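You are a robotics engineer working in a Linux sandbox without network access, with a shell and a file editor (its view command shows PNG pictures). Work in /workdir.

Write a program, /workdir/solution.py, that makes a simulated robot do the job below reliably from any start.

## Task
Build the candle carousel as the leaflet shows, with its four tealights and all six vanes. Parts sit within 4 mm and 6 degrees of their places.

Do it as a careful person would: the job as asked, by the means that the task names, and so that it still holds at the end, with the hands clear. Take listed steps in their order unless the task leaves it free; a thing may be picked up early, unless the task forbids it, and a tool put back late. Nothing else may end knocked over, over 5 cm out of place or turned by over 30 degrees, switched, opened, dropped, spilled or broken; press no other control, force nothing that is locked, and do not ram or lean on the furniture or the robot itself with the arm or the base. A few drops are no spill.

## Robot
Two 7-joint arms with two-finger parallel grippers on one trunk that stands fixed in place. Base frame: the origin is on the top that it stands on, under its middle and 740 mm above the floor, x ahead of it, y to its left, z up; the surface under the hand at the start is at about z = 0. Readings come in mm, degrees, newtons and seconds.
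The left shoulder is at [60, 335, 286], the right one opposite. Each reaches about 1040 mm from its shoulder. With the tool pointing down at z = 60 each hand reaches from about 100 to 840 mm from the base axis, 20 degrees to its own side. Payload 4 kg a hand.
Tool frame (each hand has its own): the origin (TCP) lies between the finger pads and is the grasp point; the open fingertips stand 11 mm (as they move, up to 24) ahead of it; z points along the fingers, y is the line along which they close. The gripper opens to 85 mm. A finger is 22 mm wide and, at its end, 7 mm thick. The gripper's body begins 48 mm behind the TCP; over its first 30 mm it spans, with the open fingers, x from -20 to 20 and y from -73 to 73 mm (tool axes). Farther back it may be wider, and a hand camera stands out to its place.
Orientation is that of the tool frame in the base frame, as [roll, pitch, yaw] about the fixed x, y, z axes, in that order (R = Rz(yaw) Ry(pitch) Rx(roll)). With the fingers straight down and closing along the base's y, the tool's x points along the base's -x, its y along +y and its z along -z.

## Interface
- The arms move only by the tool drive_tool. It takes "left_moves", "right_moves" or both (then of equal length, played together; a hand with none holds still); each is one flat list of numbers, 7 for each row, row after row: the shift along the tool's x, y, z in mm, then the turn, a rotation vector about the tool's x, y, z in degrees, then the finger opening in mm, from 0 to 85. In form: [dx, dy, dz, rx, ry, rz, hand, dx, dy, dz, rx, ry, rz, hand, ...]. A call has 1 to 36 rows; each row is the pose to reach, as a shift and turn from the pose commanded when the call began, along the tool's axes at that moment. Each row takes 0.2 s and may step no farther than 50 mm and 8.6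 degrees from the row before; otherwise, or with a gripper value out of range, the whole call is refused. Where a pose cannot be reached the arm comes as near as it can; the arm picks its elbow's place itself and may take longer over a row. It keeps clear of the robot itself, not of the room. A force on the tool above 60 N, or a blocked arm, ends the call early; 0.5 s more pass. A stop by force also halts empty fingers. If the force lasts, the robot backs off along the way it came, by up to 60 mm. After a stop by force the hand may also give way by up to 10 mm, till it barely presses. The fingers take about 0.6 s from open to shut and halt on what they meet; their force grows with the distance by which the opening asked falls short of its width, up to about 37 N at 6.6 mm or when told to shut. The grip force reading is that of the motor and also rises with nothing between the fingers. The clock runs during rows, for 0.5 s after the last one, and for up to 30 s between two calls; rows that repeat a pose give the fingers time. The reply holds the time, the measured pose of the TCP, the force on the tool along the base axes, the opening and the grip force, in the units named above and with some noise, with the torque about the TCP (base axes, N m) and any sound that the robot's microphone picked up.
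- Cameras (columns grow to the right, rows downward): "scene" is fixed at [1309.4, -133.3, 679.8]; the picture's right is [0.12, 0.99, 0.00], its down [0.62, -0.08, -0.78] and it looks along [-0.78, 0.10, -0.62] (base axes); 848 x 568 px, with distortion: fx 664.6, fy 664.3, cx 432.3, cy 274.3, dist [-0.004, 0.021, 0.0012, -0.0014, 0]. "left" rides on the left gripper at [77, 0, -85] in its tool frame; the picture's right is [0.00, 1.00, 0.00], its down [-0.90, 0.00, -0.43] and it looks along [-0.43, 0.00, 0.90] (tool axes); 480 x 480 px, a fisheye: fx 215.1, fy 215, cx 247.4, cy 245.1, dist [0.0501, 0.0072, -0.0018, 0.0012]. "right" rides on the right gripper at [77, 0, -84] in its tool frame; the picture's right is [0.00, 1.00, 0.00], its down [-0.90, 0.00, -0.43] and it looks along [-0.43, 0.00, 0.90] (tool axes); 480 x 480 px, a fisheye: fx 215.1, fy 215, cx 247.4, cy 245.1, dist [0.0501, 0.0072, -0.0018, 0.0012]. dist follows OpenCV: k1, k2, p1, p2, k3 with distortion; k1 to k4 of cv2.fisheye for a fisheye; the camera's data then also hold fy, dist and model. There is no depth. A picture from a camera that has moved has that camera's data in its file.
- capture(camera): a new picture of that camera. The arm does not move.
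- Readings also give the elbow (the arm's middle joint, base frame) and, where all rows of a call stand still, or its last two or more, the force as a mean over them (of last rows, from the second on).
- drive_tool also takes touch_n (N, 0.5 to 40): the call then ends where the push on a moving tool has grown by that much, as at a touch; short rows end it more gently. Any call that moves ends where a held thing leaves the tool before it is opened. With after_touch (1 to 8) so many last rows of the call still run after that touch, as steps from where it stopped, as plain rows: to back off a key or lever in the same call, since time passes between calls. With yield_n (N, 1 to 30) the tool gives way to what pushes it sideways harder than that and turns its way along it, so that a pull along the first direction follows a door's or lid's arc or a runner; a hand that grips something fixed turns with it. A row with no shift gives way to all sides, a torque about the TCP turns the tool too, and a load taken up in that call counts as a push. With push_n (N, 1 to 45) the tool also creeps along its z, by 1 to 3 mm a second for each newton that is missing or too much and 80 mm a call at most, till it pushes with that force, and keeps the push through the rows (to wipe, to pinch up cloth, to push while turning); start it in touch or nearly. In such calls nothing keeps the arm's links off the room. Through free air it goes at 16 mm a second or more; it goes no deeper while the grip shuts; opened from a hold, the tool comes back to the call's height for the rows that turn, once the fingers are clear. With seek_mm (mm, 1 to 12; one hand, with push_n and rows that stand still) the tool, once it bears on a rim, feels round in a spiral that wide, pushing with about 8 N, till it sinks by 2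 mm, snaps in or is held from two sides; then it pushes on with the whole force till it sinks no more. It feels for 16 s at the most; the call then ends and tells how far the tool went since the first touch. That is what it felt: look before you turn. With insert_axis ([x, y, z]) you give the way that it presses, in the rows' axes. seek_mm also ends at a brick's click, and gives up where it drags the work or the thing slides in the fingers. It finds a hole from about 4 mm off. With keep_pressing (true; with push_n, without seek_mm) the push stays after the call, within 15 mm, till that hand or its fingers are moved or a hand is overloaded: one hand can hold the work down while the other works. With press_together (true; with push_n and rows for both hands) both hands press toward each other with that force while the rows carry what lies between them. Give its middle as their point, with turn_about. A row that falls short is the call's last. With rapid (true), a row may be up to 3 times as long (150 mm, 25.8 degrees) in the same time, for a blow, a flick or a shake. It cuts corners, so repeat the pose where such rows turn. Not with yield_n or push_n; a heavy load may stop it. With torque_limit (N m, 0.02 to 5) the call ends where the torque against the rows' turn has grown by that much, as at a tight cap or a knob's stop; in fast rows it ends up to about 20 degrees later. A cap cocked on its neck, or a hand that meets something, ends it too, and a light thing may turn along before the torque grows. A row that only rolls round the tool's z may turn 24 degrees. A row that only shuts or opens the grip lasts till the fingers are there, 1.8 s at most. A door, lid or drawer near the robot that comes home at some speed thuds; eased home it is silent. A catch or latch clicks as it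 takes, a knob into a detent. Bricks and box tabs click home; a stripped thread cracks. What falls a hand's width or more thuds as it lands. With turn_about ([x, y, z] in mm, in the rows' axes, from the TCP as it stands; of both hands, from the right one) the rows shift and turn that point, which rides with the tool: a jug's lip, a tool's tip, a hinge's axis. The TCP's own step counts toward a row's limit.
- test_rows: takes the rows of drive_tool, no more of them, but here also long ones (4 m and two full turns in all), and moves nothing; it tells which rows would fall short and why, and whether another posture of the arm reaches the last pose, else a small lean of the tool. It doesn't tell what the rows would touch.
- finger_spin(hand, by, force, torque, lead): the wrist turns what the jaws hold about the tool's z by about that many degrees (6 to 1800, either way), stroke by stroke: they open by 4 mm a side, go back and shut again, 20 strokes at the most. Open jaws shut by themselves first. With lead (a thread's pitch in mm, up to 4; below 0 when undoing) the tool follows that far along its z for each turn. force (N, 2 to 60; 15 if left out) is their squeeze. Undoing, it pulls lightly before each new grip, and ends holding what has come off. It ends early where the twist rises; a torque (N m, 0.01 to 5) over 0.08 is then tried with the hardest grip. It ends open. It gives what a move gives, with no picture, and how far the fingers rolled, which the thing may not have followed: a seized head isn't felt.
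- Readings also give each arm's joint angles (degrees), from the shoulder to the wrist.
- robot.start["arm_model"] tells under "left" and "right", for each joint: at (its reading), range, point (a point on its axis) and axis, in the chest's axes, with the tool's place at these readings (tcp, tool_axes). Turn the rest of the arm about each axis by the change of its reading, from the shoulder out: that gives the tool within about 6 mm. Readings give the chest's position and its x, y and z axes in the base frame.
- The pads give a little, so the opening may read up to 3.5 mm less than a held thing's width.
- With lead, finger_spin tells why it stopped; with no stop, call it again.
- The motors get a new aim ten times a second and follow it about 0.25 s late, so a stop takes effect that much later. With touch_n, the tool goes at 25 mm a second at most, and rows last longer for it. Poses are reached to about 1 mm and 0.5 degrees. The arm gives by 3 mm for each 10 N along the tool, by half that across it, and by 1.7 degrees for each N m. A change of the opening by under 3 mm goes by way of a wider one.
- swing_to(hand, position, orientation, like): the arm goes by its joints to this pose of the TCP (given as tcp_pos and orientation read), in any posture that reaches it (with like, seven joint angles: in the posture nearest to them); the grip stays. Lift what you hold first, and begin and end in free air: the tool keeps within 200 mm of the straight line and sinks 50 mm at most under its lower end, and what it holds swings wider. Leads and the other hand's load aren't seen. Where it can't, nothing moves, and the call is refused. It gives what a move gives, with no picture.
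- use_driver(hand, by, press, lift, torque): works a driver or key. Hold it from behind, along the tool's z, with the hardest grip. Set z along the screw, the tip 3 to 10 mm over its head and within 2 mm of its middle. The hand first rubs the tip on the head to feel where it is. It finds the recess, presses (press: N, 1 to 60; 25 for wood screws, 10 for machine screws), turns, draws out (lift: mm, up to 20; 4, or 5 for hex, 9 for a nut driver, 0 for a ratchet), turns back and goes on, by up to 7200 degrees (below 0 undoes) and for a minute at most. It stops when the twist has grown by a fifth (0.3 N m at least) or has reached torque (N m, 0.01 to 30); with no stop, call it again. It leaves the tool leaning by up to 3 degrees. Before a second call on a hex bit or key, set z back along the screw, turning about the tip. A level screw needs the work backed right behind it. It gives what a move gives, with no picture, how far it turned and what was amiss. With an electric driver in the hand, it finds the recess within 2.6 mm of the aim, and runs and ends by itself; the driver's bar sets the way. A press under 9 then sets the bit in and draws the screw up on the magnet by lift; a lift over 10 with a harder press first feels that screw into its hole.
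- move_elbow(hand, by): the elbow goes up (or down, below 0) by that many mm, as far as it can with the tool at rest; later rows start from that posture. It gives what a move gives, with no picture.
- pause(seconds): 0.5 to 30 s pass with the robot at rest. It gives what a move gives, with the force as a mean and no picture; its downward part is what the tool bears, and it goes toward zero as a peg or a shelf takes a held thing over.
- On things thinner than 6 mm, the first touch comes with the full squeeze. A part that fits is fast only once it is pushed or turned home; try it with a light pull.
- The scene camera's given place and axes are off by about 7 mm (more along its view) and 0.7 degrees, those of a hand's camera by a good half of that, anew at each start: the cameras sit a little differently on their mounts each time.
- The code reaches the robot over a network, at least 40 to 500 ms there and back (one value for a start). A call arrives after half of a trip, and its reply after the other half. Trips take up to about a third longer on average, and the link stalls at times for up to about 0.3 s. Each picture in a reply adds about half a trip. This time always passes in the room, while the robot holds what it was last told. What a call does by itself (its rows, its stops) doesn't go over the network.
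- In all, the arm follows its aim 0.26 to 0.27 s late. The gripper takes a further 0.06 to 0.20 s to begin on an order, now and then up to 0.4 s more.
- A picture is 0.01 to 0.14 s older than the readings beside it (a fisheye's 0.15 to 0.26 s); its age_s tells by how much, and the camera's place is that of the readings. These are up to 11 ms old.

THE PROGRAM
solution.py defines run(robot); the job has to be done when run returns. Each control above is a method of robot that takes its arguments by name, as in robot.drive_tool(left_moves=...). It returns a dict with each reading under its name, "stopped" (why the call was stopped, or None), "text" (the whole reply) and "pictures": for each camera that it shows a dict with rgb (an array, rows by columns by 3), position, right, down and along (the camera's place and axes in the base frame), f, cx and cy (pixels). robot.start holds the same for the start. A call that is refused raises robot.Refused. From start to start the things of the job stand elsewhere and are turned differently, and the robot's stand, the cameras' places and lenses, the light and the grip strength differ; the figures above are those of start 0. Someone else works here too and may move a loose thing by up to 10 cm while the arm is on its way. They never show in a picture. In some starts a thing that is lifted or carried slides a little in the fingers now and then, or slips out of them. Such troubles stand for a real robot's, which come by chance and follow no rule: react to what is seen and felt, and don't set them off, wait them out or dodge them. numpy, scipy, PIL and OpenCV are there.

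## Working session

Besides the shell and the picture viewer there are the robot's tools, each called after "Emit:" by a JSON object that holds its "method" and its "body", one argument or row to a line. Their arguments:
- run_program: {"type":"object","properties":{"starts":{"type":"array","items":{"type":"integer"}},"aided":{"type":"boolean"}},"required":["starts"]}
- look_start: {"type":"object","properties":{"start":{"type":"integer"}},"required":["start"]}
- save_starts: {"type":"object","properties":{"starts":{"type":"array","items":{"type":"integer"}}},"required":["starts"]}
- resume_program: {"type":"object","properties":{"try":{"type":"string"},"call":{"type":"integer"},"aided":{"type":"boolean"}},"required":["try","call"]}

Start 0 reads:
t: 0.0
left_tcp_pos: [435.2, 148.3, 256.5]
left_orientation: [180.0, 0.0, 180.0]
left_contact_force: [-0.2, 0.9, -0.7]
left_wrist_torque: [-0.01, 0.04, 0.0]
left_grip_width: 85.1
left_grasp_force: 0.1
left_joint angles: [-1.6, 21.9, -38.2, 94.1, 14.3, 68.9, 140.3]
left_elbow: [211.5, 341.1, 677.4]
right_tcp_pos: [466.2, -279.0, 323.4]
right_orientation: [-180.0, 0.0, 180.0]
right_contact_force: [0.4, -0.6, 0.3]
right_wrist_torque: [-0.05, -0.01, 0.02]
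right_grip_width: 85.2
right_grasp_force: 0.1
right_joint angles: [-32.0, 22.6, -57.0, 86.0, 19.0, 81.7, 154.2]
right_elbow: [186.7, -421.3, 676.0]
chest position: [-0.1, -0.1, 285.8]
chest axes: [[1.0, 0.0, 0.0], [0.0, 1.0, 0.0], [0.0, 0.0, 1.0]]
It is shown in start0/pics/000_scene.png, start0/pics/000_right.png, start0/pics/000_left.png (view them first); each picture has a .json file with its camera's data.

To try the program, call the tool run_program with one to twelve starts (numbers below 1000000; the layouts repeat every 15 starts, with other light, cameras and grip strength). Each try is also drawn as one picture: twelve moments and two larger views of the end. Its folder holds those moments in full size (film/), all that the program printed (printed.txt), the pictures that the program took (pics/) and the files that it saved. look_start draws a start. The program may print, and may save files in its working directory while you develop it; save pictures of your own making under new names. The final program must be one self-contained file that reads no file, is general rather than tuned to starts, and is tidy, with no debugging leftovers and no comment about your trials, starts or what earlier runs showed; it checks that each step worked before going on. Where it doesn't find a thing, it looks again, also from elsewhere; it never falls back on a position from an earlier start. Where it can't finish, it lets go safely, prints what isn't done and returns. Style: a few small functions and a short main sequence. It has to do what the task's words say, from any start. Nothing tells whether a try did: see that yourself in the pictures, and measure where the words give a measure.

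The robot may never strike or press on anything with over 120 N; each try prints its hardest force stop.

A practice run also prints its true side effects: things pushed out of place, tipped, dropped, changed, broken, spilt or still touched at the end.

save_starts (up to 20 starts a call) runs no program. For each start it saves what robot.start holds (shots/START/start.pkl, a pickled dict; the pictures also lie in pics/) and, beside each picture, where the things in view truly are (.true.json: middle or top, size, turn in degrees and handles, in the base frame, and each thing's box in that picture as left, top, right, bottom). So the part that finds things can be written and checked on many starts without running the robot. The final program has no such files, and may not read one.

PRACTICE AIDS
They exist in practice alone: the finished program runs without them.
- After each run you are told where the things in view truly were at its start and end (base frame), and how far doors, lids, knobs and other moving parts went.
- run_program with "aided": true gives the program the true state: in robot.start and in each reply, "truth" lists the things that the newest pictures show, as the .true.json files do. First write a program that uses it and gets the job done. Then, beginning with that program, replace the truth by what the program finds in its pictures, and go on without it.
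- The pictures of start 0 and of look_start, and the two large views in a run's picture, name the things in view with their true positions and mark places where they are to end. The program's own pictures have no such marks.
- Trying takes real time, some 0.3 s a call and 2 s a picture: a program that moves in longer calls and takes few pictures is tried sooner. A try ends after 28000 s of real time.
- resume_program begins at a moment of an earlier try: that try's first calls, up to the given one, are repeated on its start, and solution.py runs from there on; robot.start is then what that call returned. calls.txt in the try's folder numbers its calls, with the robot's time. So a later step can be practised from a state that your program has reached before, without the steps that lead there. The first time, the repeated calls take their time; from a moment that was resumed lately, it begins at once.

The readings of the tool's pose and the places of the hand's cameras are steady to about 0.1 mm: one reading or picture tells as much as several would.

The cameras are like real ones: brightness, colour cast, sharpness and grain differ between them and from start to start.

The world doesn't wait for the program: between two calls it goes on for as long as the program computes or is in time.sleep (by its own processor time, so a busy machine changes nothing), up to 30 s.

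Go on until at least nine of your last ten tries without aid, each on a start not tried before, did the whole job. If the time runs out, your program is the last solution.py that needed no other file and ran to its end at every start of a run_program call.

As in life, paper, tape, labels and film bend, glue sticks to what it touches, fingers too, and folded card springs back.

```bash
cd /workdir; ls -laR . | head -50; cat start0/pics/*.json; nproc; free -g; python3 -V
```

```text
.:
total 16
drwxr-xr-x  4 agent agent 4096 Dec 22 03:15 .
drwxr-xr-x 22 root  root  4096 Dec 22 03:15 ..
drwxr-xr-x  2 agent agent 4096 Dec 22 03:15 pics
drwxr-xr-x  3 agent agent 4096 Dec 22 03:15 start0

./pics:
total 8
drwxr-xr-x 2 agent agent 4096 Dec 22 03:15 .
drwxr-xr-x 4 agent agent 4096 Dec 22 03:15 ..

./start0:
total 12
drwxr-xr-x 3 agent agent 4096 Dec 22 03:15 .
drwxr-xr-x 4 agent agent 4096 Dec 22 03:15 ..
drwxr-xr-x 2 agent agent 4096 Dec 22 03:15 pics

./start0/pics:
total 1324
drwxr-xr-x 2 agent agent   4096 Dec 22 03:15 .
drwxr-xr-x 3 agent agent   4096 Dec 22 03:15 ..
-rw-r--r-- 1 agent agent    269 Jan  1  1970 000_left.json
-rw-r--r-- 1 agent agent 324439 Jan  1  1970 000_left.png
-rw-r--r-- 1 agent agent    268 Jan  1  1970 000_right.json
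-rw-r--r-- 1 agent agent 341970 Jan  1  1970 000_right.png
-rw-r--r-- 1 agent agent    271 Jan  1  1970 000_scene.json
-rw-r--r-- 1 agent agent 659927 Jan  1  1970 000_scene.png
{"position": [358.4, 147.1, 341.0], "right": [0.0014, 1.0, 0.0003], "down": [0.9026, -0.0014, 0.4307], "along": [0.4307, -0.0003, -0.9026], "f": 215.1, "cx": 247.4, "cy": 245.1, "fy": 215.0, "dist": [0.0501, 0.0072, -0.0018, 0.0012], "model": "fisheye", "age_s": 0.222}{"position": [389.3, -279.4, 407.8], "right": [0.0012, 1.0, 0.0004], "down": [0.9024, -0.0013, 0.431], "along": [0.431, -0.0002, -0.9024], "f": 215.1, "cx": 247.4, "cy": 245.1, "fy": 215.0, "dist": [0.0501, 0.0072, -0.0018, 0.0012], "model": "fisheye", "age_s": 0.196}{"position": [1309.4, -133.3, 679.8], "right": [0.125, 0.9922, 0.0], "down": [0.6166, -0.0777, -0.7835], "along": [-0.7773, 0.098, -0.6214], "f": 664.6, "cx": 432.3, "cy": 274.3, "fy": 664.3, "dist": [-0.004, 0.021, 0.0012, -0.0014, 0], "model": "radial", "age_s": 0.023}2
               total        used        free      shared  buff/cache   available
Mem:               3           0           3           0           0           3
Swap:              0           0           0
Python 3.13.15
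```

View /workdir/start0/pics/000_scene.png

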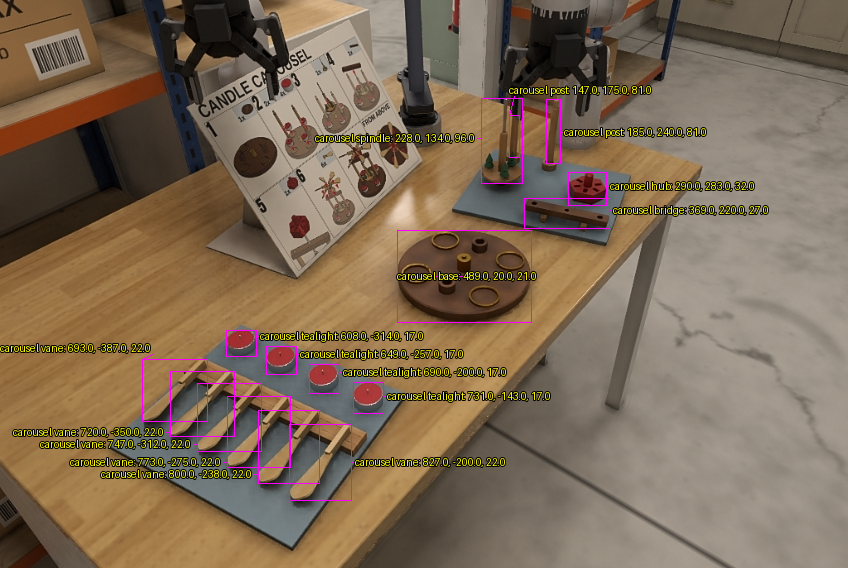

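View /workdir/start0/pics/000_right.png

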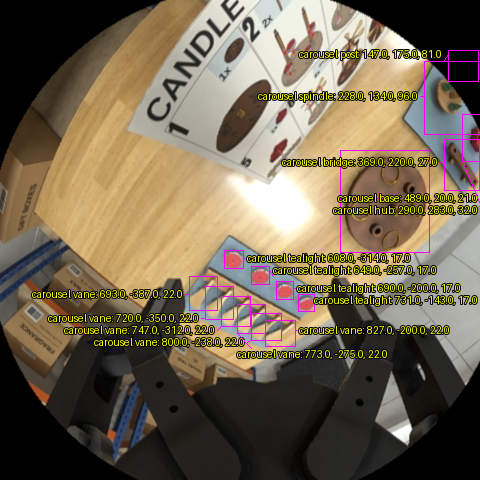

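View /workdir/start0/pics/000_left.png

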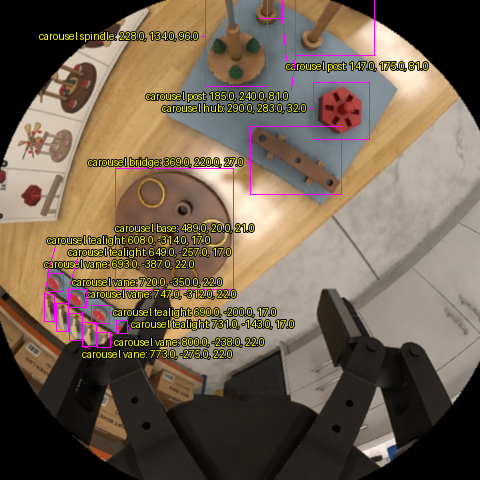

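Emit:
{"method": "save_starts", "body": {
  "starts": [0,1,2,3,4,5,6,7,8,9,10,11,12,13,14]
}}

```text
shots/0: start.pkl, pics/000_scene.true.json, pics/000_right.true.json, pics/000_left.true.json
shots/1: start.pkl, pics/000_scene.true.json, pics/000_right.true.json, pics/000_left.true.json
shots/2: start.pkl, pics/000_scene.true.json, pics/000_right.true.json, pics/000_left.true.json
shots/3: start.pkl, pics/000_scene.true.json, pics/000_right.true.json, pics/000_left.true.json
shots/4: start.pkl, pics/000_scene.true.json, pics/000_right.true.json, pics/000_left.true.json
shots/5: start.pkl, pics/000_scene.true.json, pics/000_right.true.json, pics/000_left.true.json
shots/6: start.pkl, pics/000_scene.true.json, pics/000_right.true.json, pics/000_left.true.json
shots/7: start.pkl, pics/000_scene.true.json, pics/000_right.true.json, pics/000_left.true.json
shots/8: start.pkl, pics/000_scene.true.json, pics/000_right.true.json, pics/000_left.true.json
shots/9: start.pkl, pics/000_scene.true.json, pics/000_right.true.json, pics/000_left.true.json
shots/10: start.pkl, pics/000_scene.true.json, pics/000_right.true.json, pics/000_left.true.json
shots/11: start.pkl, pics/000_scene.true.json, pics/000_right.true.json, pics/000_left.true.json
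shots/12: start.pkl, pics/000_scene.true.json, pics/000_right.true.json, pics/000_left.true.json
shots/13: start.pkl, pics/000_scene.true.json, pics/000_right.true.json, pics/000_left.true.json
shots/14: start.pkl, pics/000_scene.true.json, pics/000_right.true.json, pics/000_left.true.json
```

```bash
cd /workdir; ls -R shots | head -40; python3 -c "import cv2, scipy, numpy; print(cv2.__version__, scipy.__version__, numpy.__version__)"; pip list 2>/dev/null
```

```text
shots:
0
1
10
11
12
13
14
2
3
4
5
6
7
8
9

shots/0:
pics
start.pkl

shots/0/pics:
000_left.json
000_left.png
000_left.true.json
000_right.json
000_right.png
000_right.true.json
000_scene.json
000_scene.png
000_scene.true.json

shots/1:
pics
start.pkl

shots/1/pics:
000_left.json
000_left.png
000_left.true.json
4.12.0 1.16.1 2.3.5
```

```bash
cd /workdir; cat shots/0/pics/000_scene.true.json; echo; python3 -c "
import pickle
d=pickle.load(open('shots/0/start.pkl','rb'))
for k,v in d.items():
    if k=='pictures':
        for c,p in v.items(): print(c,{a:(b if a!='rgb' else b.shape) for a,b in p.items()})
    else: print(k,':',v)
"
```

```text
{"time_s": 0.0, "things": [{"name": "carousel base", "centre": [489.0, 20.0, 21.0], "size": [210.0, 210.0, 42.0], "yaw": 144.0, "tilt": 0, "foot_top_z": [0.0, 42.0], "box": [397, 230, 531, 322]}, {"name": "carousel vane", "centre": [827.0, -200.0, 22.0], "size": [104.0, 32.0, 29.0], "yaw": -36.0, "tilt": 4, "foot_top_z": [4.0, 40.0], "box": [289, 424, 351, 500]}, {"name": "carousel vane", "centre": [800.0, -238.0, 22.0], "size": [104.0, 32.0, 29.0], "yaw": -36.0, "tilt": 4, "foot_top_z": [4.0, 40.0], "box": [258, 410, 319, 483]}, {"name": "carousel vane", "centre": [773.0, -275.0, 22.0], "size": [104.0, 32.0, 29.0], "yaw": -36.0, "tilt": 4, "foot_top_z": [4.0, 40.0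], "box": [227, 396, 290, 467]}, {"name": "carousel vane", "centre": [747.0, -312.0, 22.0], "size": [104.0, 32.0, 29.0], "yaw": -36.0, "tilt": 3, "foot_top_z": [4.0, 39.0], "box": [197, 383, 261, 451]}, {"name": "carousel vane", "centre": [720.0, -350.0, 22.0], "size": [104.0, 32.0, 29.0], "yaw": -36.0, "tilt": 3, "foot_top_z": [4.0, 39.0], "box": [170, 371, 234, 436]}, {"name": "carousel vane", "centre": [693.0, -387.0, 22.0], "size": [104.0, 32.0, 29.0], "yaw": -36.0, "tilt": 3, "foot_top_z": [4.0, 39.0], "box": [142, 359, 207, 421]}, {"name": "carousel tealight", "centre": [731.0, -143.0, 17.0], "size": [38.0, 38.0, 16.0], "yaw": 144.0, "tilt": 0, "foot_top_z": [9.0, 25.0], "box": [353, 382, 383, 413]}, {"name": "carousel tealight", "centre": [690.0, -200.0, 17.0], "size": [38.0, 38.0, 16.0], "yaw": 144.0, "tilt": 0, "foot_top_z": [9.0, 25.0], "box": [309, 364, 339, 393]}, {"name": "carousel tealight", "centre": [649.0, -257.0, 17.0], "size": [38.0, 38.0, 16.0], "yaw": 144.0, "tilt": 0, "foot_top_z": [9.0, 25.0], "box": [266, 346, 296, 374]}, {"name": "carousel tealight", "centre": [608.0, -314.0, 17.0], "size": [38.0, 38.0, 16.0], "yaw": 144.0, "tilt": 0, "foot_top_z": [9.0, 25.0], "box": [226, 330, 256, 356]}, {"name": "carousel post", "centre": [147.0, 175.0, 81.0], "size": [14.0, 14.0, 143.0], "yaw": 150.0, "tilt": 0, "foot_top_z": [9.0, 152.0], "box": [509, 115, 519, 157]}, {"name": "carousel post", "centre": [185.0, 240.0, 81.0], "size": [14.0, 14.0, 143.0], "yaw": 150.0, "tilt": 0, "foot_top_z": [9.0, 152.0], "box": [546, 99, 560, 163]}, {"name": "carousel spindle", "centre": [228.0, 134.0, 96.0], "size": [76.0, 76.0, 170.0], "yaw": 150.0, "tilt": 0, "foot_top_z": [11.0, 181.0], "box": [481, 98, 522, 183]}, {"name": "carousel bridge", "centre": [369.0, 220.0, 27.0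], "size": [144.0, 22.0, 12.0], "yaw": -120.0, "tilt": 0, "foot_top_z": [21.0, 33.0], "box": [524, 198, 609, 228]}, {"name": "carousel hub", "centre": [290.0, 283.0, 32.0], "size": [60.0, 69.0, 46.0], "yaw": 150.0, "tilt": 0, "foot_top_z": [9.0, 55.0], "box": [568, 172, 606, 205]}]}
stopped : None
text : t: 0.0
left_tcp_pos: [435.2, 148.3, 256.5]
left_orientation: [180.0, 0.0, 180.0]
left_contact_force: [-0.2, 0.9, -0.7]
left_wrist_torque: [-0.01, 0.04, 0.0]
left_grip_width: 85.1
left_grasp_force: 0.1
left_joint angles: [-1.6, 21.9, -38.2, 94.1, 14.3, 68.9, 140.3]
left_elbow: [211.5, 341.1, 677.4]
right_tcp_pos: [466.2, -279.0, 323.4]
right_orientation: [-180.0, 0.0, 180.0]
right_contact_force: [0.4, -0.6, 0.3]
right_wrist_torque: [-0.05, -0.01, 0.02]
right_grip_width: 85.2
right_grasp_force: 0.1
right_joint angles: [-32.0, 22.6, -57.0, 86.0, 19.0, 81.7, 154.2]
right_elbow: [186.7, -421.3, 676.0]
chest position: [-0.1, -0.1, 285.8]
chest axes: [[1.0, 0.0, 0.0], [0.0, 1.0, 0.0], [0.0, 0.0, 1.0]]
t : 0.0
left_tcp_pos : [435.2, 148.3, 256.5]
left_orientation : [180.0, 0.0, 180.0]
left_contact_force : [-0.2, 0.9, -0.7]
left_wrist_torque : [-0.01, 0.04, 0.0]
left_grip_width : 85.1
left_grasp_force : 0.1
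left_joint angles : [-1.6, 21.9, -38.2, 94.1, 14.3, 68.9, 140.3]
left_elbow : [211.5, 341.1, 677.4]
right_tcp_pos : [466.2, -279.0, 323.4]
right_orientation : [-180.0, 0.0, 180.0]
right_contact_force : [0.4, -0.6, 0.3]
right_wrist_torque : [-0.05, -0.01, 0.02]
right_grip_width : 85.2
right_grasp_force : 0.1
right_joint angles : [-32.0, 22.6, -57.0, 86.0, 19.0, 81.7, 154.2]
right_elbow : [186.7, -421.3, 676.0]
chest position : [-0.1, -0.1, 285.8]
chest axes : [[1.0, 0.0, 0.0], [0.0, 1.0, 0.0], [0.0, 0.0, 1.0]]
scene {'position': array([1309.4, -133.3,  679.8]), 'right': array([0.125 , 0.9922, 0.    ]), 'down': array([ 0.6166, -0.0777, -0.7835]), 'along': array([-0.7773,  0.098 , -0.6214]), 'f': 664.6, 'cx': 432.3, 'cy': 274.3, 'fy': 664.3, 'dist': array([-0.004 ,  0.021 ,  0.0012, -0.0014,  0.    ]), 'model': 'radial', 'age_s': 0.023, 'rgb': (568, 848, 3)}
right {'position': array([ 389.3, -279.4,  407.8]), 'right': array([1.2e-03, 1.0e+00, 4.0e-04]), 'down': array([ 0.9024, -0.0013,  0.431 ]), 'along': array([ 4.310e-01, -2.000e-04, -9.024e-01]), 'f': 215.1, 'cx': 247.4, 'cy': 245.1, 'fy': 215.0, 'dist': array([ 0.0501,  0.0072, -0.0018,  0.0012]), 'model': 'fisheye', 'age_s': 0.196, 'rgb': (480, 480, 3)}
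left {'position': array([358.4, 147.1, 341. ]), 'right': array([1.4e-03, 1.0e+00, 3.0e-04]), 'down': array([ 0.9026, -0.0014,  0.4307]), 'along': array([ 4.307e-01, -3.000e-04, -9.026e-01]), 'f': 215.1, 'cx': 247.4, 'cy': 245.1, 'fy': 215.0, 'dist': array([ 0.0501,  0.0072, -0.0018,  0.0012]), 'model': 'fisheye', 'age_s': 0.222, 'rgb': (480, 480, 3)}
arm_model : {'left': {'at': [-1.63, 21.94, -38.17, 94.11, 14.32, 68.92, 140.28], 'range': [[-175.0, 175.0], [-126.0, 126.0], [-175.0, 175.0], [2.0, 145.0], [-175.0, 175.0], [-117.0, 117.0], [-175.0, 175.0]], 'point': [[60.0, 330.0, -128.3], [59.8, 335.4, 0.0], [138.3, 344.0, 195.2], [213.3, 341.1, 391.8], [359.4, 211.7, 318.3], [435.4, 148.4, 280.2], [435.3, 148.3, 112.8]], 'axis': [[0.0, 0.0, -1.0], [-0.0284, 0.9996, 0.0], [0.3736, 0.0106, 0.9275], [0.5506, 0.8022, -0.2309], [0.7178, -0.5962, -0.3595], [0.6389, 0.7693, -0.0001], [0.0001, -0.0002, -1.0]], 'slides': [False, False, False, False, False, False, False], 'tcp': [435.3, 148.2, -29.3], 'tool_axes': [[-1.0, -0.0001, -0.0001], [-0.0001, 1.0, -0.0002], [0.0001, -0.0002, -1.0]]}, 'right': {'at': [-31.97, 22.6, -57.02, 86.03, 19.03, 81.67, 154.23], 'range': [[-175.0, 175.0], [-126.0, 126.0], [-175.0, 175.0], [2.0, 145.0], [-175.0, 175.0], [-117.0, 117.0], [-175.0, 175.0]], 'point': [[60.0, -330.0, -128.3], [57.2, -334.6, 0.0], [122.4, -382.8, 194.3], [188.6, -420.0, 390.5], [372.0, -324.8, 362.4], [466.3, -279.0, 347.1], [466.2, -278.9, 179.6]], 'axis': [[0.0, 0.0, 1.0], [0.5295, 0.8483, 0.0], [-0.326, 0.2035, -0.9232], [-0.3687, 0.8719, 0.3224], [-0.891, -0.4303, 0.1447], [-0.4349, 0.9005, -0.0004], [-0.0003, 0.0003, 1.0]], 'slides': [False, False, False, False, False, False, False], 'tcp': [466.3, -279.0, 37.6], 'tool_axes': [[-1.0, -0.0001, -0.0003], [-0.0001, 1.0, -0.0003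], [0.0003, -0.0003, -1.0]]}}
```

```bash
cd /workdir; mkdir -p v; python3 -c "
import cv2,numpy as np
ims=[cv2.imread(f'shots/{i}/pics/000_scene.png') for i in range(15)]
print([i.shape for i in ims])
ims=[cv2.resize(i,(848,568)) for i in ims]
ims.append(ims[0]*0)
for k in range(4):
    a=ims[4*k:4*k+4]
    cv2.imwrite(f'v/s{k}.png',np.vstack([np.hstack(a[:2]),np.hstack(a[2:])]))
im=ims[0][20:290,180:440]
cv2.imwrite('v/leaf.png',cv2.resize(im,None,fx=4,fy=4,interpolation=cv2.INTER_CUBIC))
"
```

```text
[(568, 848, 3), (568, 848, 3), (568, 848, 3), (568, 848, 3), (568, 848, 3), (568, 848, 3), (568, 848, 3), (568, 848, 3), (568, 848, 3), (568, 848, 3), (568, 848, 3), (568, 848, 3), (568, 848, 3), (568, 848, 3), (568, 848, 3)]
```

View /workdir/v/s0.png

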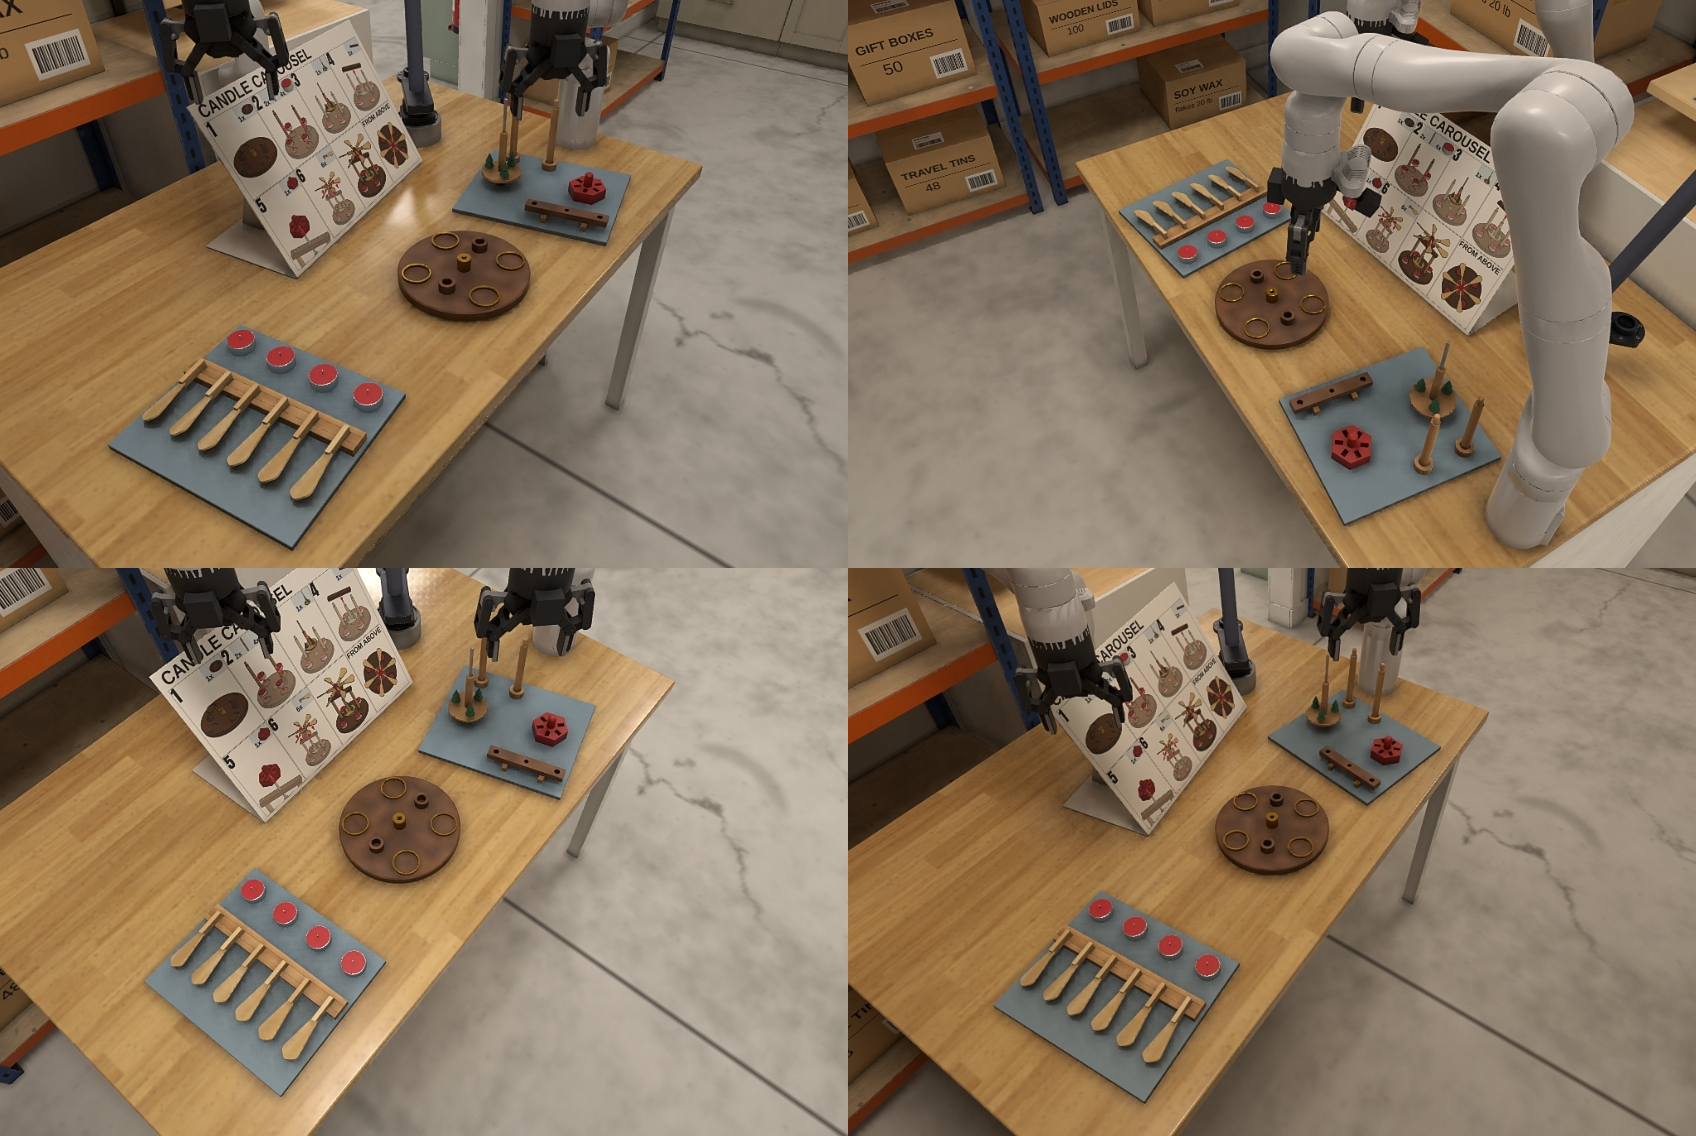

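View /workdir/v/s1.png

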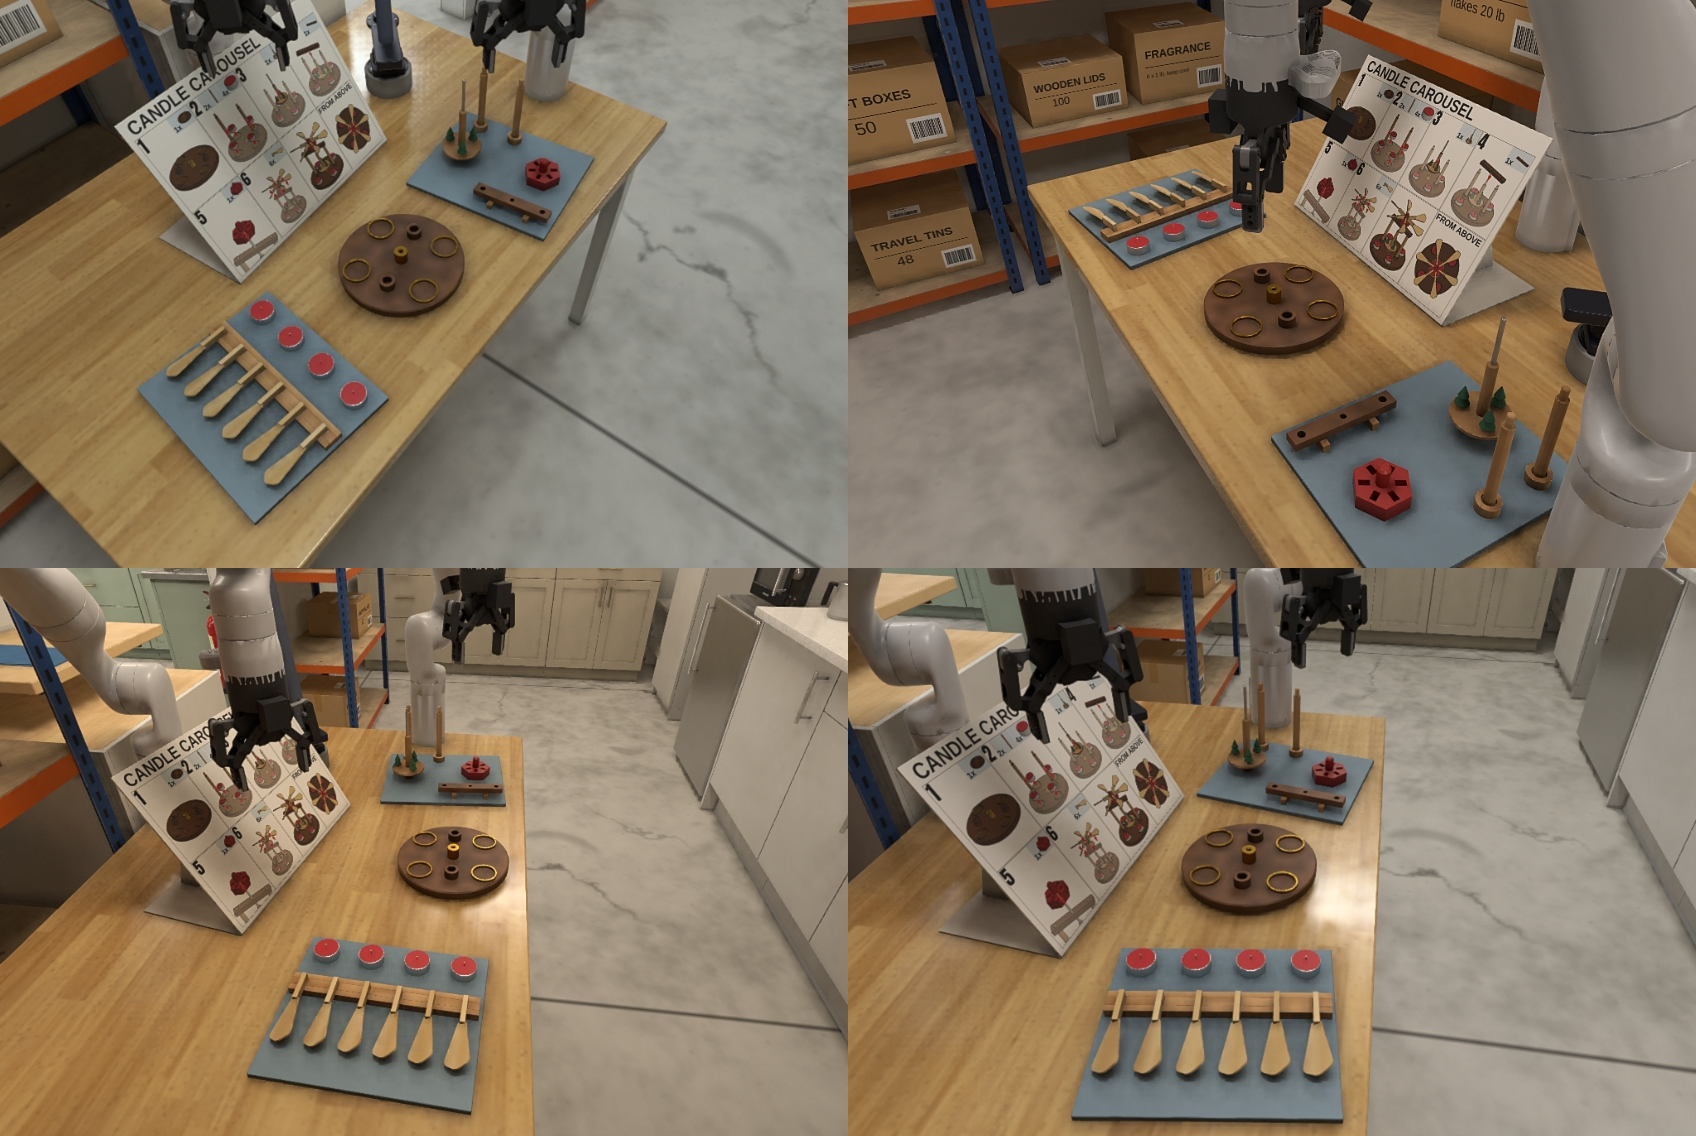

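View /workdir/v/s2.png

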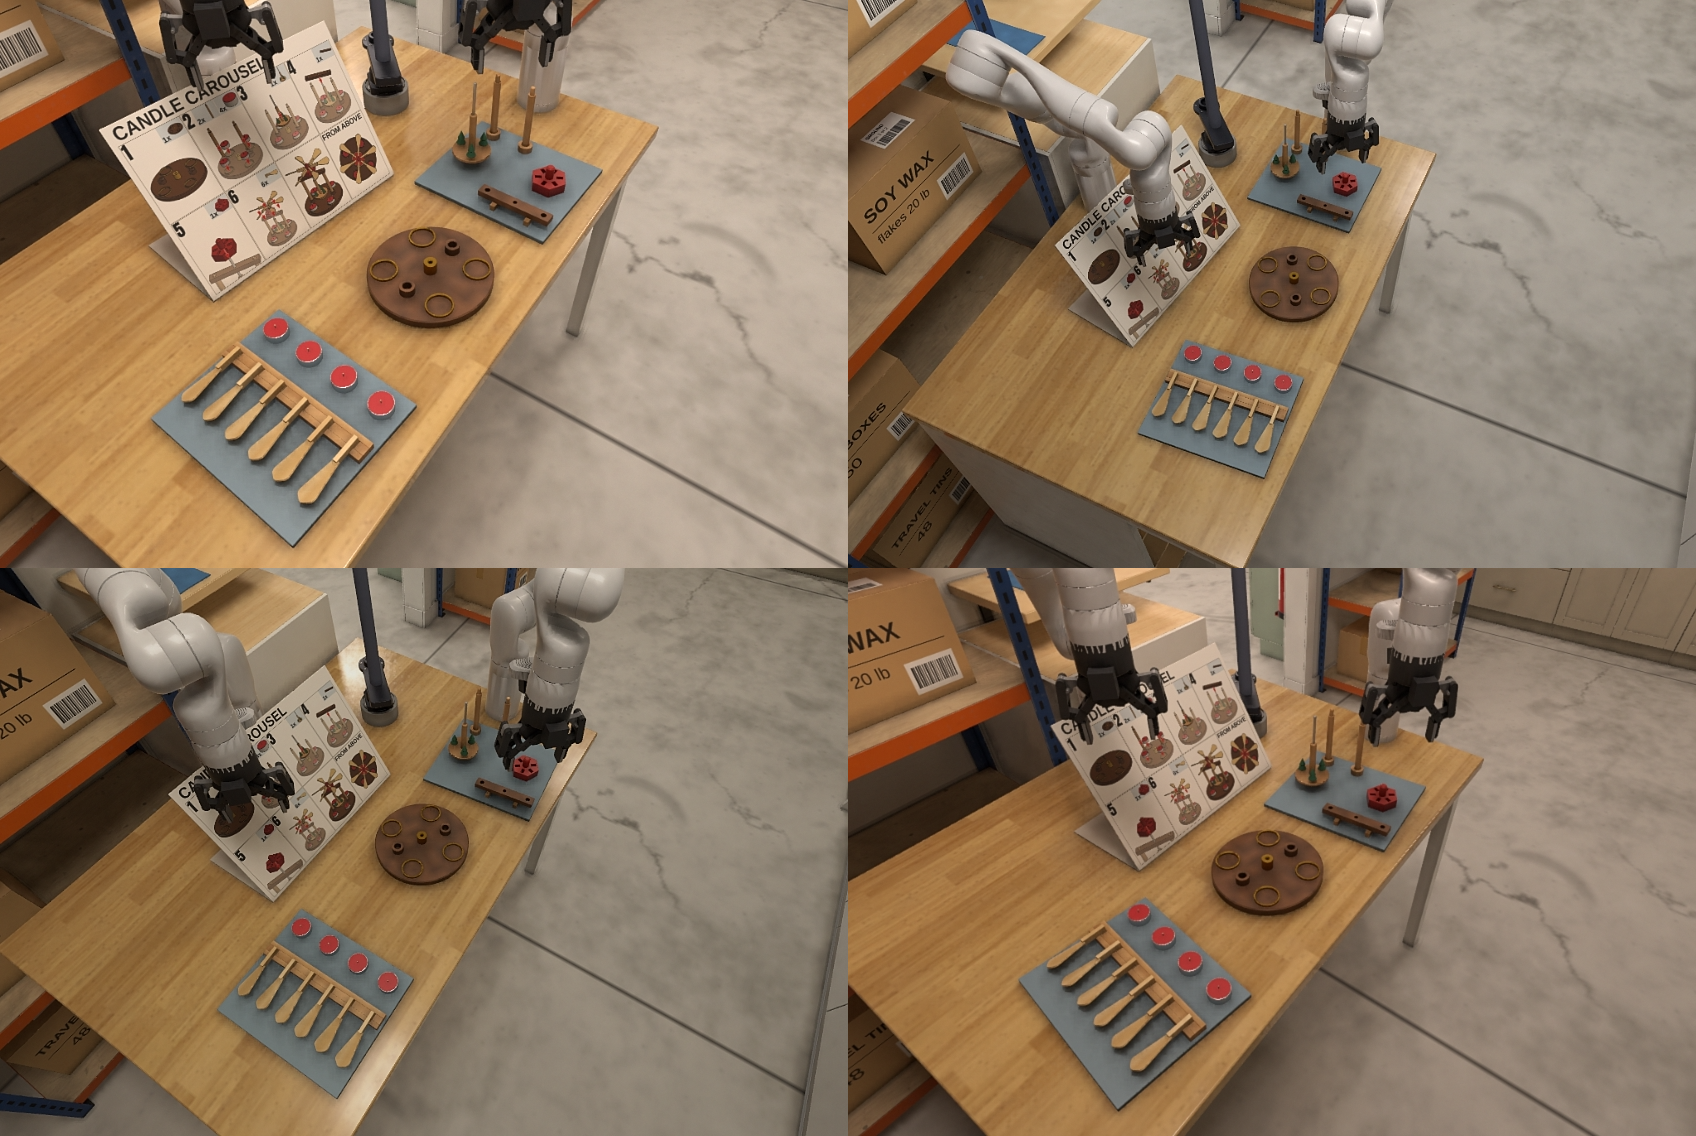

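View /workdir/v/s3.png

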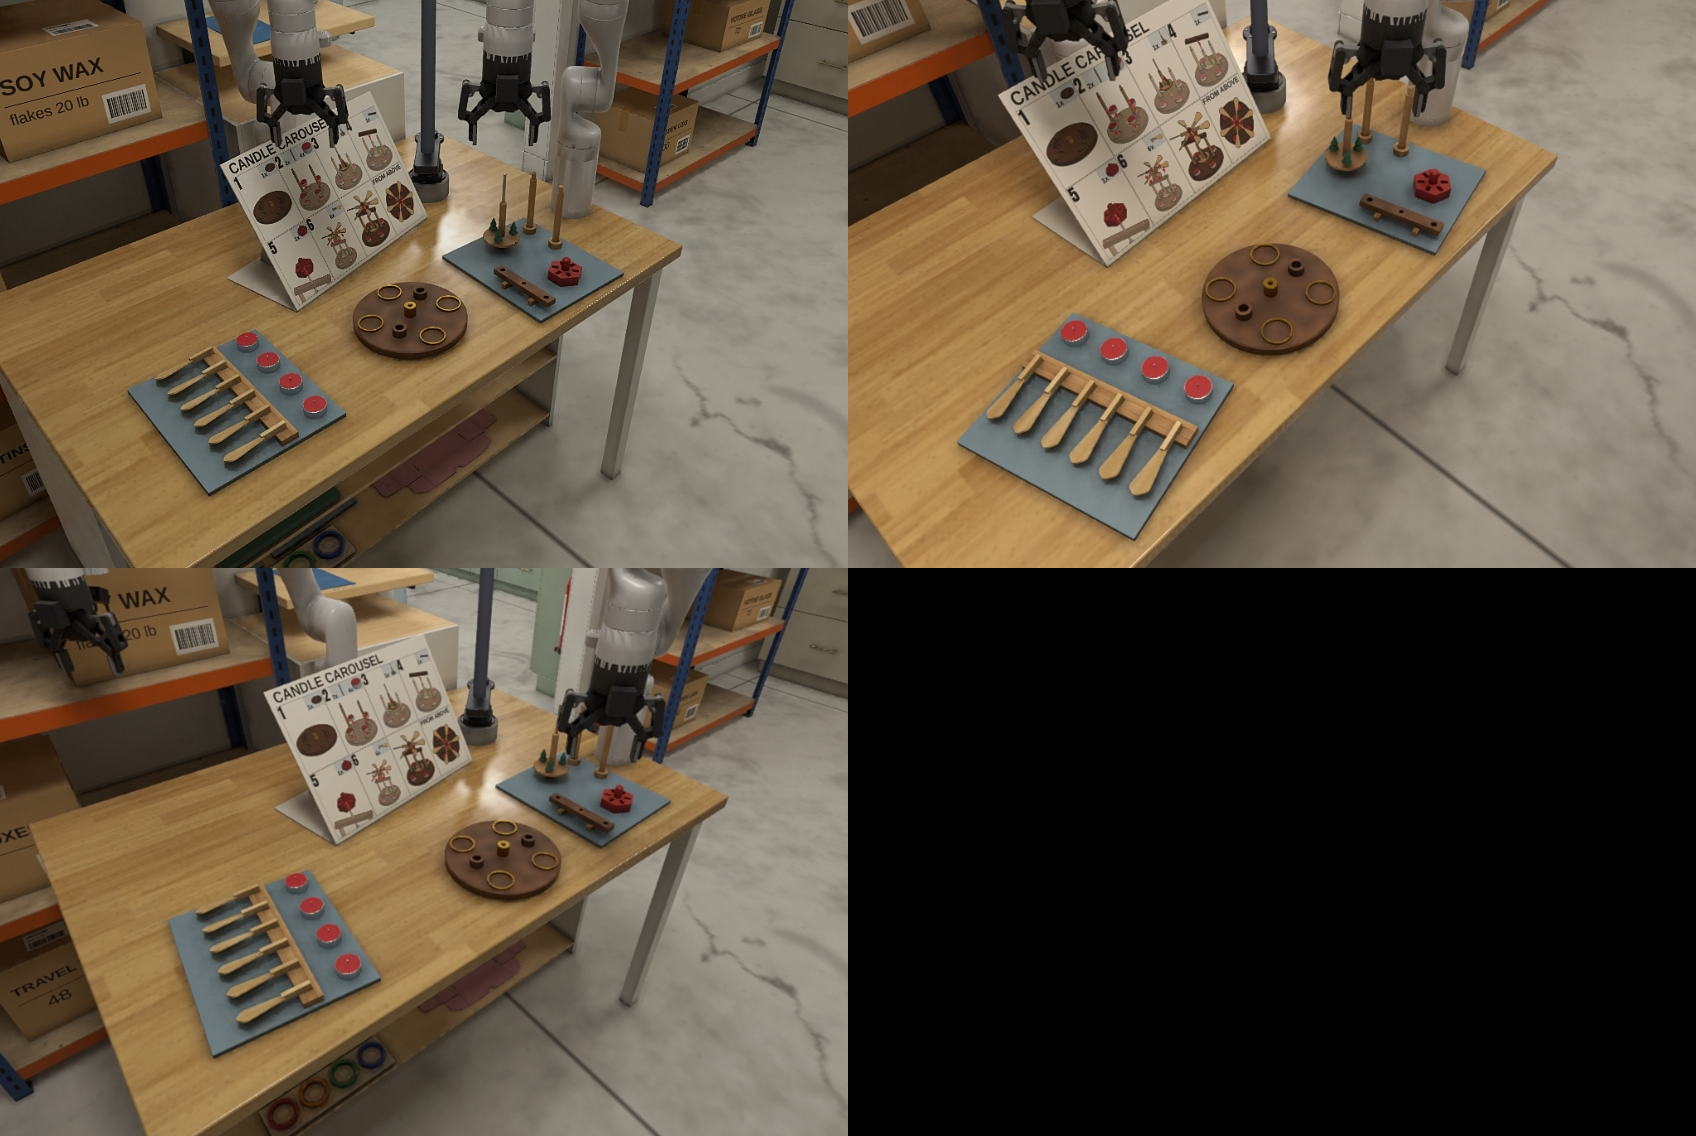

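View /workdir/v/leaf.png

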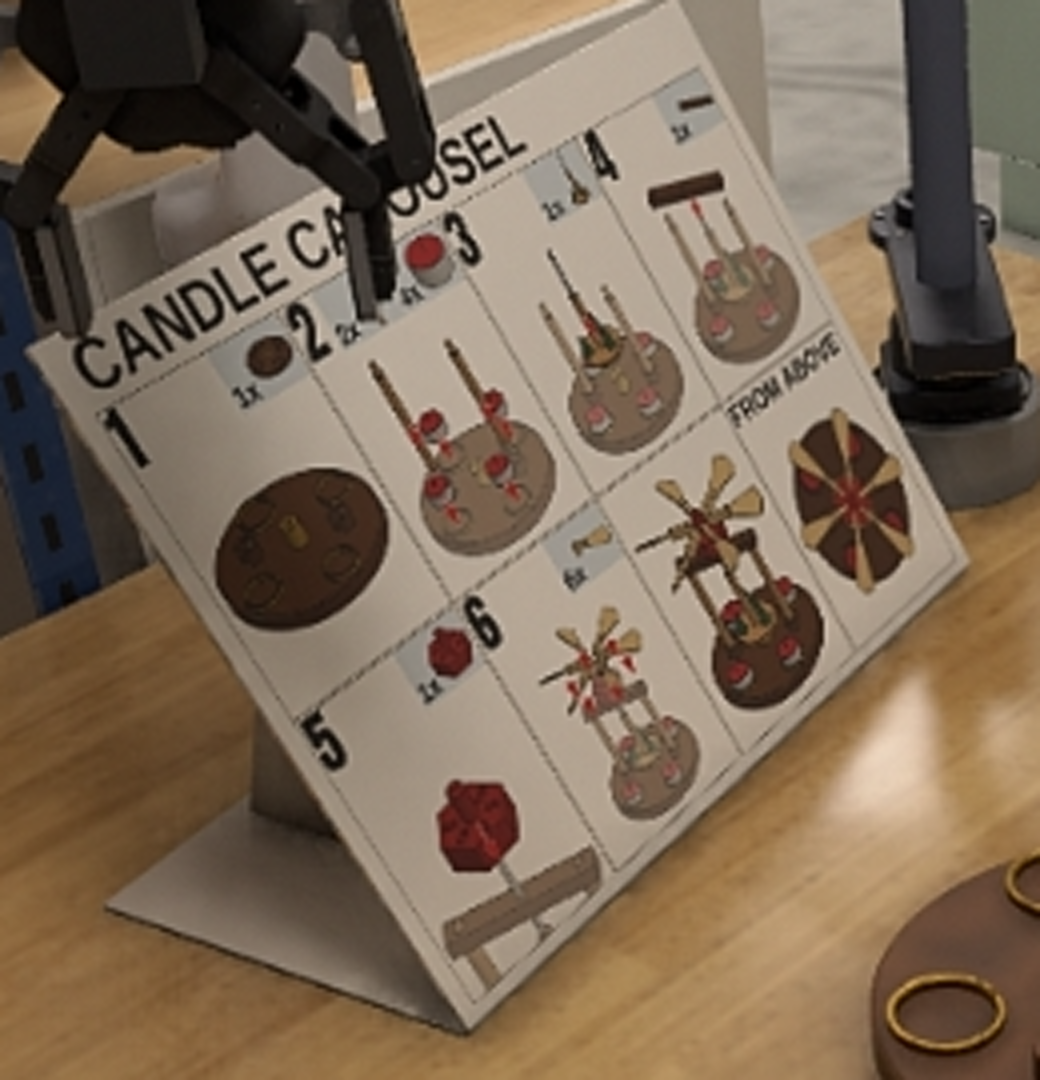

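```bash
cd /workdir; python3 -c "
import json,pickle
for i in range(15):
    T={}
    t=json.load(open(f'shots/{i}/pics/000_scene.true.json'))['things']
    s=pickle.load(open(f'shots/{i}/start.pkl','rb'))
    out=[]
    seen={}
    for x in t:
        n=x['name'][9:]
        seen.setdefault(n,[]).append(x)
    for n,l in seen.items():
        l2=[l[0],l[-1]] if len(l)>1 else l
        out.append(n[:4]+str(len(l))+' '.join('(%d,%d|%d)'%(x['centre'][0],x['centre'][1],x['yaw']) for x in l2))
    print(i,' '.join(out))
    print('    L',s['left_tcp_pos'],'R',s['right_tcp_pos'],s['left_orientation'][2],s['right_orientation'][2], 'z',seen['base'][0]['foot_top_z'], 'sizes', {n:l[0]['size'] for n,l in seen.items()} if i in(1,7) else '', s['pictures']['scene']['position'])
"
```

```text
0 base1(489,20|144) vane6(827,-200|-36) (693,-387|-36) teal4(731,-143|144) (608,-314|144) post2(147,175|150) (185,240|150) spin1(228,134|150) brid1(369,220|-120) hub1(290,283|150)
    L [435.2, 148.3, 256.5] R [466.2, -279.0, 323.4] 180.0 180.0 z [0.0, 42.0] sizes  [1309.4 -133.3  679.8]
1 base1(517,12|133) vane6(800,-122|-37) (661,-305|-37) teal4(705,-63|143) (578,-230|143) post2(147,236|128) (206,282|128) spin1(206,168|128) brid1(370,193|-142) hub1(320,281|128)
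    L [433.0, 154.7, 314.4] R [414.9, -198.4, 351.3] -180.0 -180.0 z [0.0, 42.0] sizes {'base': [210.0, 210.0, 42.0], 'vane': [104.0, 32.0, 29.0], 'tealight': [38.0, 38.0, 16.0], 'post': [14.0, 14.0, 143.0], 'spindle': [76.0, 76.0, 170.0], 'bridge': [144.0, 22.0, 12.0], 'hub': [60.0, 69.0, 46.0]} [ 299.2  923.1 1072.8]
2 base1(494,-39|133) vane6(822,-198|-42) (668,-368|-42) teal4(733,-130|138) (592,-286|138) post2(172,154|151) (209,219|151) spin1(253,114|151) brid1(394,201|-119) hub1(315,263|151)
    L [433.2, 154.2, 339.6] R [391.9, -240.5, 338.7] -180.0 -180.0 z [0.0, 42.0] sizes  [1045.9  -47.2  923.8]
3 base1(473,6|162) vane6(835,-205|-40) (687,-381|-40) teal4(743,-141|140) (608,-302|140) post2(137,240|124) (199,282|124) spin1(191,168|124) brid1(356,183|-146) hub1(313,274|124)
    L [431.8, 157.6, 342.4] R [474.7, -265.0, 297.5] 180.0 179.9 z [0.0, 42.0] sizes  [1205.5 -115.9  841.6]
4 base1(503,-26|152) vane6(819,-199|-51) (640,-345|-51) teal4(740,-119|129) (578,-252|129) post2(181,167|142) (227,226|142) spin1(255,116|142) brid1(407,181|-128) hub1(337,254|142)
    L [429.7, 163.6, 331.3] R [411.2, -206.0, 348.9] -180.0 -180.0 z [0.0, 42.0] sizes  [1156.7  -67.4  833.2]
5 base1(468,-15|123) vane6(823,-172|-38) (682,-354|-38) teal4(729,-112|142) (600,-278|142) post2(100,226|133) (155,277|133) spin1(166,164|133) brid1(326,205|-137) hub1(269,288|133)
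    L [440.3, 132.9, 270.6] R [478.3, -258.3, 289.2] -180.0 179.9 z [0.0, 42.0] sizes  [264.9 783.9 646.6]
6 base1(534,25|137) vane6(836,-213|-48) (666,-368|-48) teal4(754,-137|132) (598,-278|132) post2(139,209|140) (188,267|140) spin1(211,155|140) brid1(366,214|-130) hub1(299,290|140)
    L [431.5, 158.5, 351.1] R [474.8, -264.9, 266.8] -180.0 179.9 z [0.0, 42.0] sizes  [1145.1 -506.9  626. ]
7 base1(492,-21|136) vane6(808,-141|-37) (670,-325|-37) teal4(713,-82|143) (587,-250|143) post2(178,221|124) (240,263|124) spin1(233,149|124) brid1(398,163|-146) hub1(354,255|124)
    L [429.1, 165.2, 291.3] R [490.3, -234.8, 311.7] 180.0 -180.0 z [0.0, 42.0] sizes {'base': [210.0, 210.0, 42.0], 'vane': [104.0, 32.0, 29.0], 'tealight': [38.0, 38.0, 16.0], 'post': [14.0, 14.0, 143.0], 'spindle': [76.0, 76.0, 170.0], 'bridge': [144.0, 22.0, 12.0], 'hub': [60.0, 69.0, 46.0]} [1151.1 -439.2  614.4]
8 base1(522,-5|129) vane6(832,-197|-49) (658,-348|-49) teal4(751,-119|131) (592,-257|131) post2(178,195|133) (233,246|133) spin1(243,133|133) brid1(404,173|-137) hub1(347,257|133)
    L [441.7, 127.5, 336.3] R [386.3, -249.0, 324.5] 180.0 180.0 z [0.0, 42.0] sizes  [1183.2 -124.3  777.1]
9 base1(477,32|163) vane6(811,-153|-41) (660,-327|-41) teal4(720,-87|139) (582,-246|139) post2(70,199|135) (123,252|135) spin1(137,139|135) brid1(296,186|-135) hub1(236,267|135)
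    L [434.1, 151.7, 327.5] R [482.3, -251.4, 257.7] 180.0 180.0 z [0.0, 42.0] sizes  [1456.3 -374.2 1483.3]
10 base1(444,19|102) vane6(826,-182|-45) (664,-346|-45) teal4(740,-111|135) (592,-260|135) post2(133,233|140) (182,290|140) spin1(205,179|140) brid1(360,238|-130) hub1(293,314|140)
    L [498.7, 215.5, 293.9] R [470.2, -272.2, 259.7] -180.0 180.0 z [0.0, 42.0] sizes  [1025.5  -81.1  939.9]
11 base1(509,-17|122) vane6(834,-208|-53) (649,-345|-53) teal4(759,-124|127) (590,-249|127) post2(182,170|141) (230,228|141) spin1(255,117|141) brid1(409,178|-129) hub1(341,253|141)
    L [502.7, 206.5, 279.7] R [492.4, -229.8, 317.7] -180.0 180.0 z [0.0, 42.0] sizes  [1236.1 -106.3  751.7]
12 base1(493,-5|165) vane6(818,-212|-46) (652,-371|-46) teal4(733,-138|134) (582,-284|134) post2(177,229|133) (232,280|133) spin1(241,166|133) brid1(402,205|-137) hub1(346,289|133)
    L [435.2, 148.5, 348.3] R [422.8, -181.2, 332.4] 180.0 180.0 z [0.0, 42.0] sizes  [1598.8   90.2  887.3]
13 base1(530,5|135) vane6(798,-143|-29) (687,-344|-29) teal4(696,-98|151) (594,-281|151) post2(151,193|147) (192,256|147) spin1(229,148|147) brid1(376,226|-123) hub1(300,293|147)
    L [430.6, 161.5, 279.9] R [391.7, -241.4, 321.8] -180.0 179.9 z [0.0, 42.0] sizes  [1193.2    2.1  818.7]
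14 base1(485,74|129) vane6(848,-223|-52) (667,-365|-52) teal4(772,-142|128) (606,-271|128) post2(117,229|137) (168,284|137) spin1(187,172|137) brid1(344,224|-133) hub1(281,303|137)
    L [501.6, 209.3, 246.4] R [391.9, -668.1, 292.7] -180.0 180.0 z [0.0, 42.0] sizes  [1304.    44.9  677.9]
```

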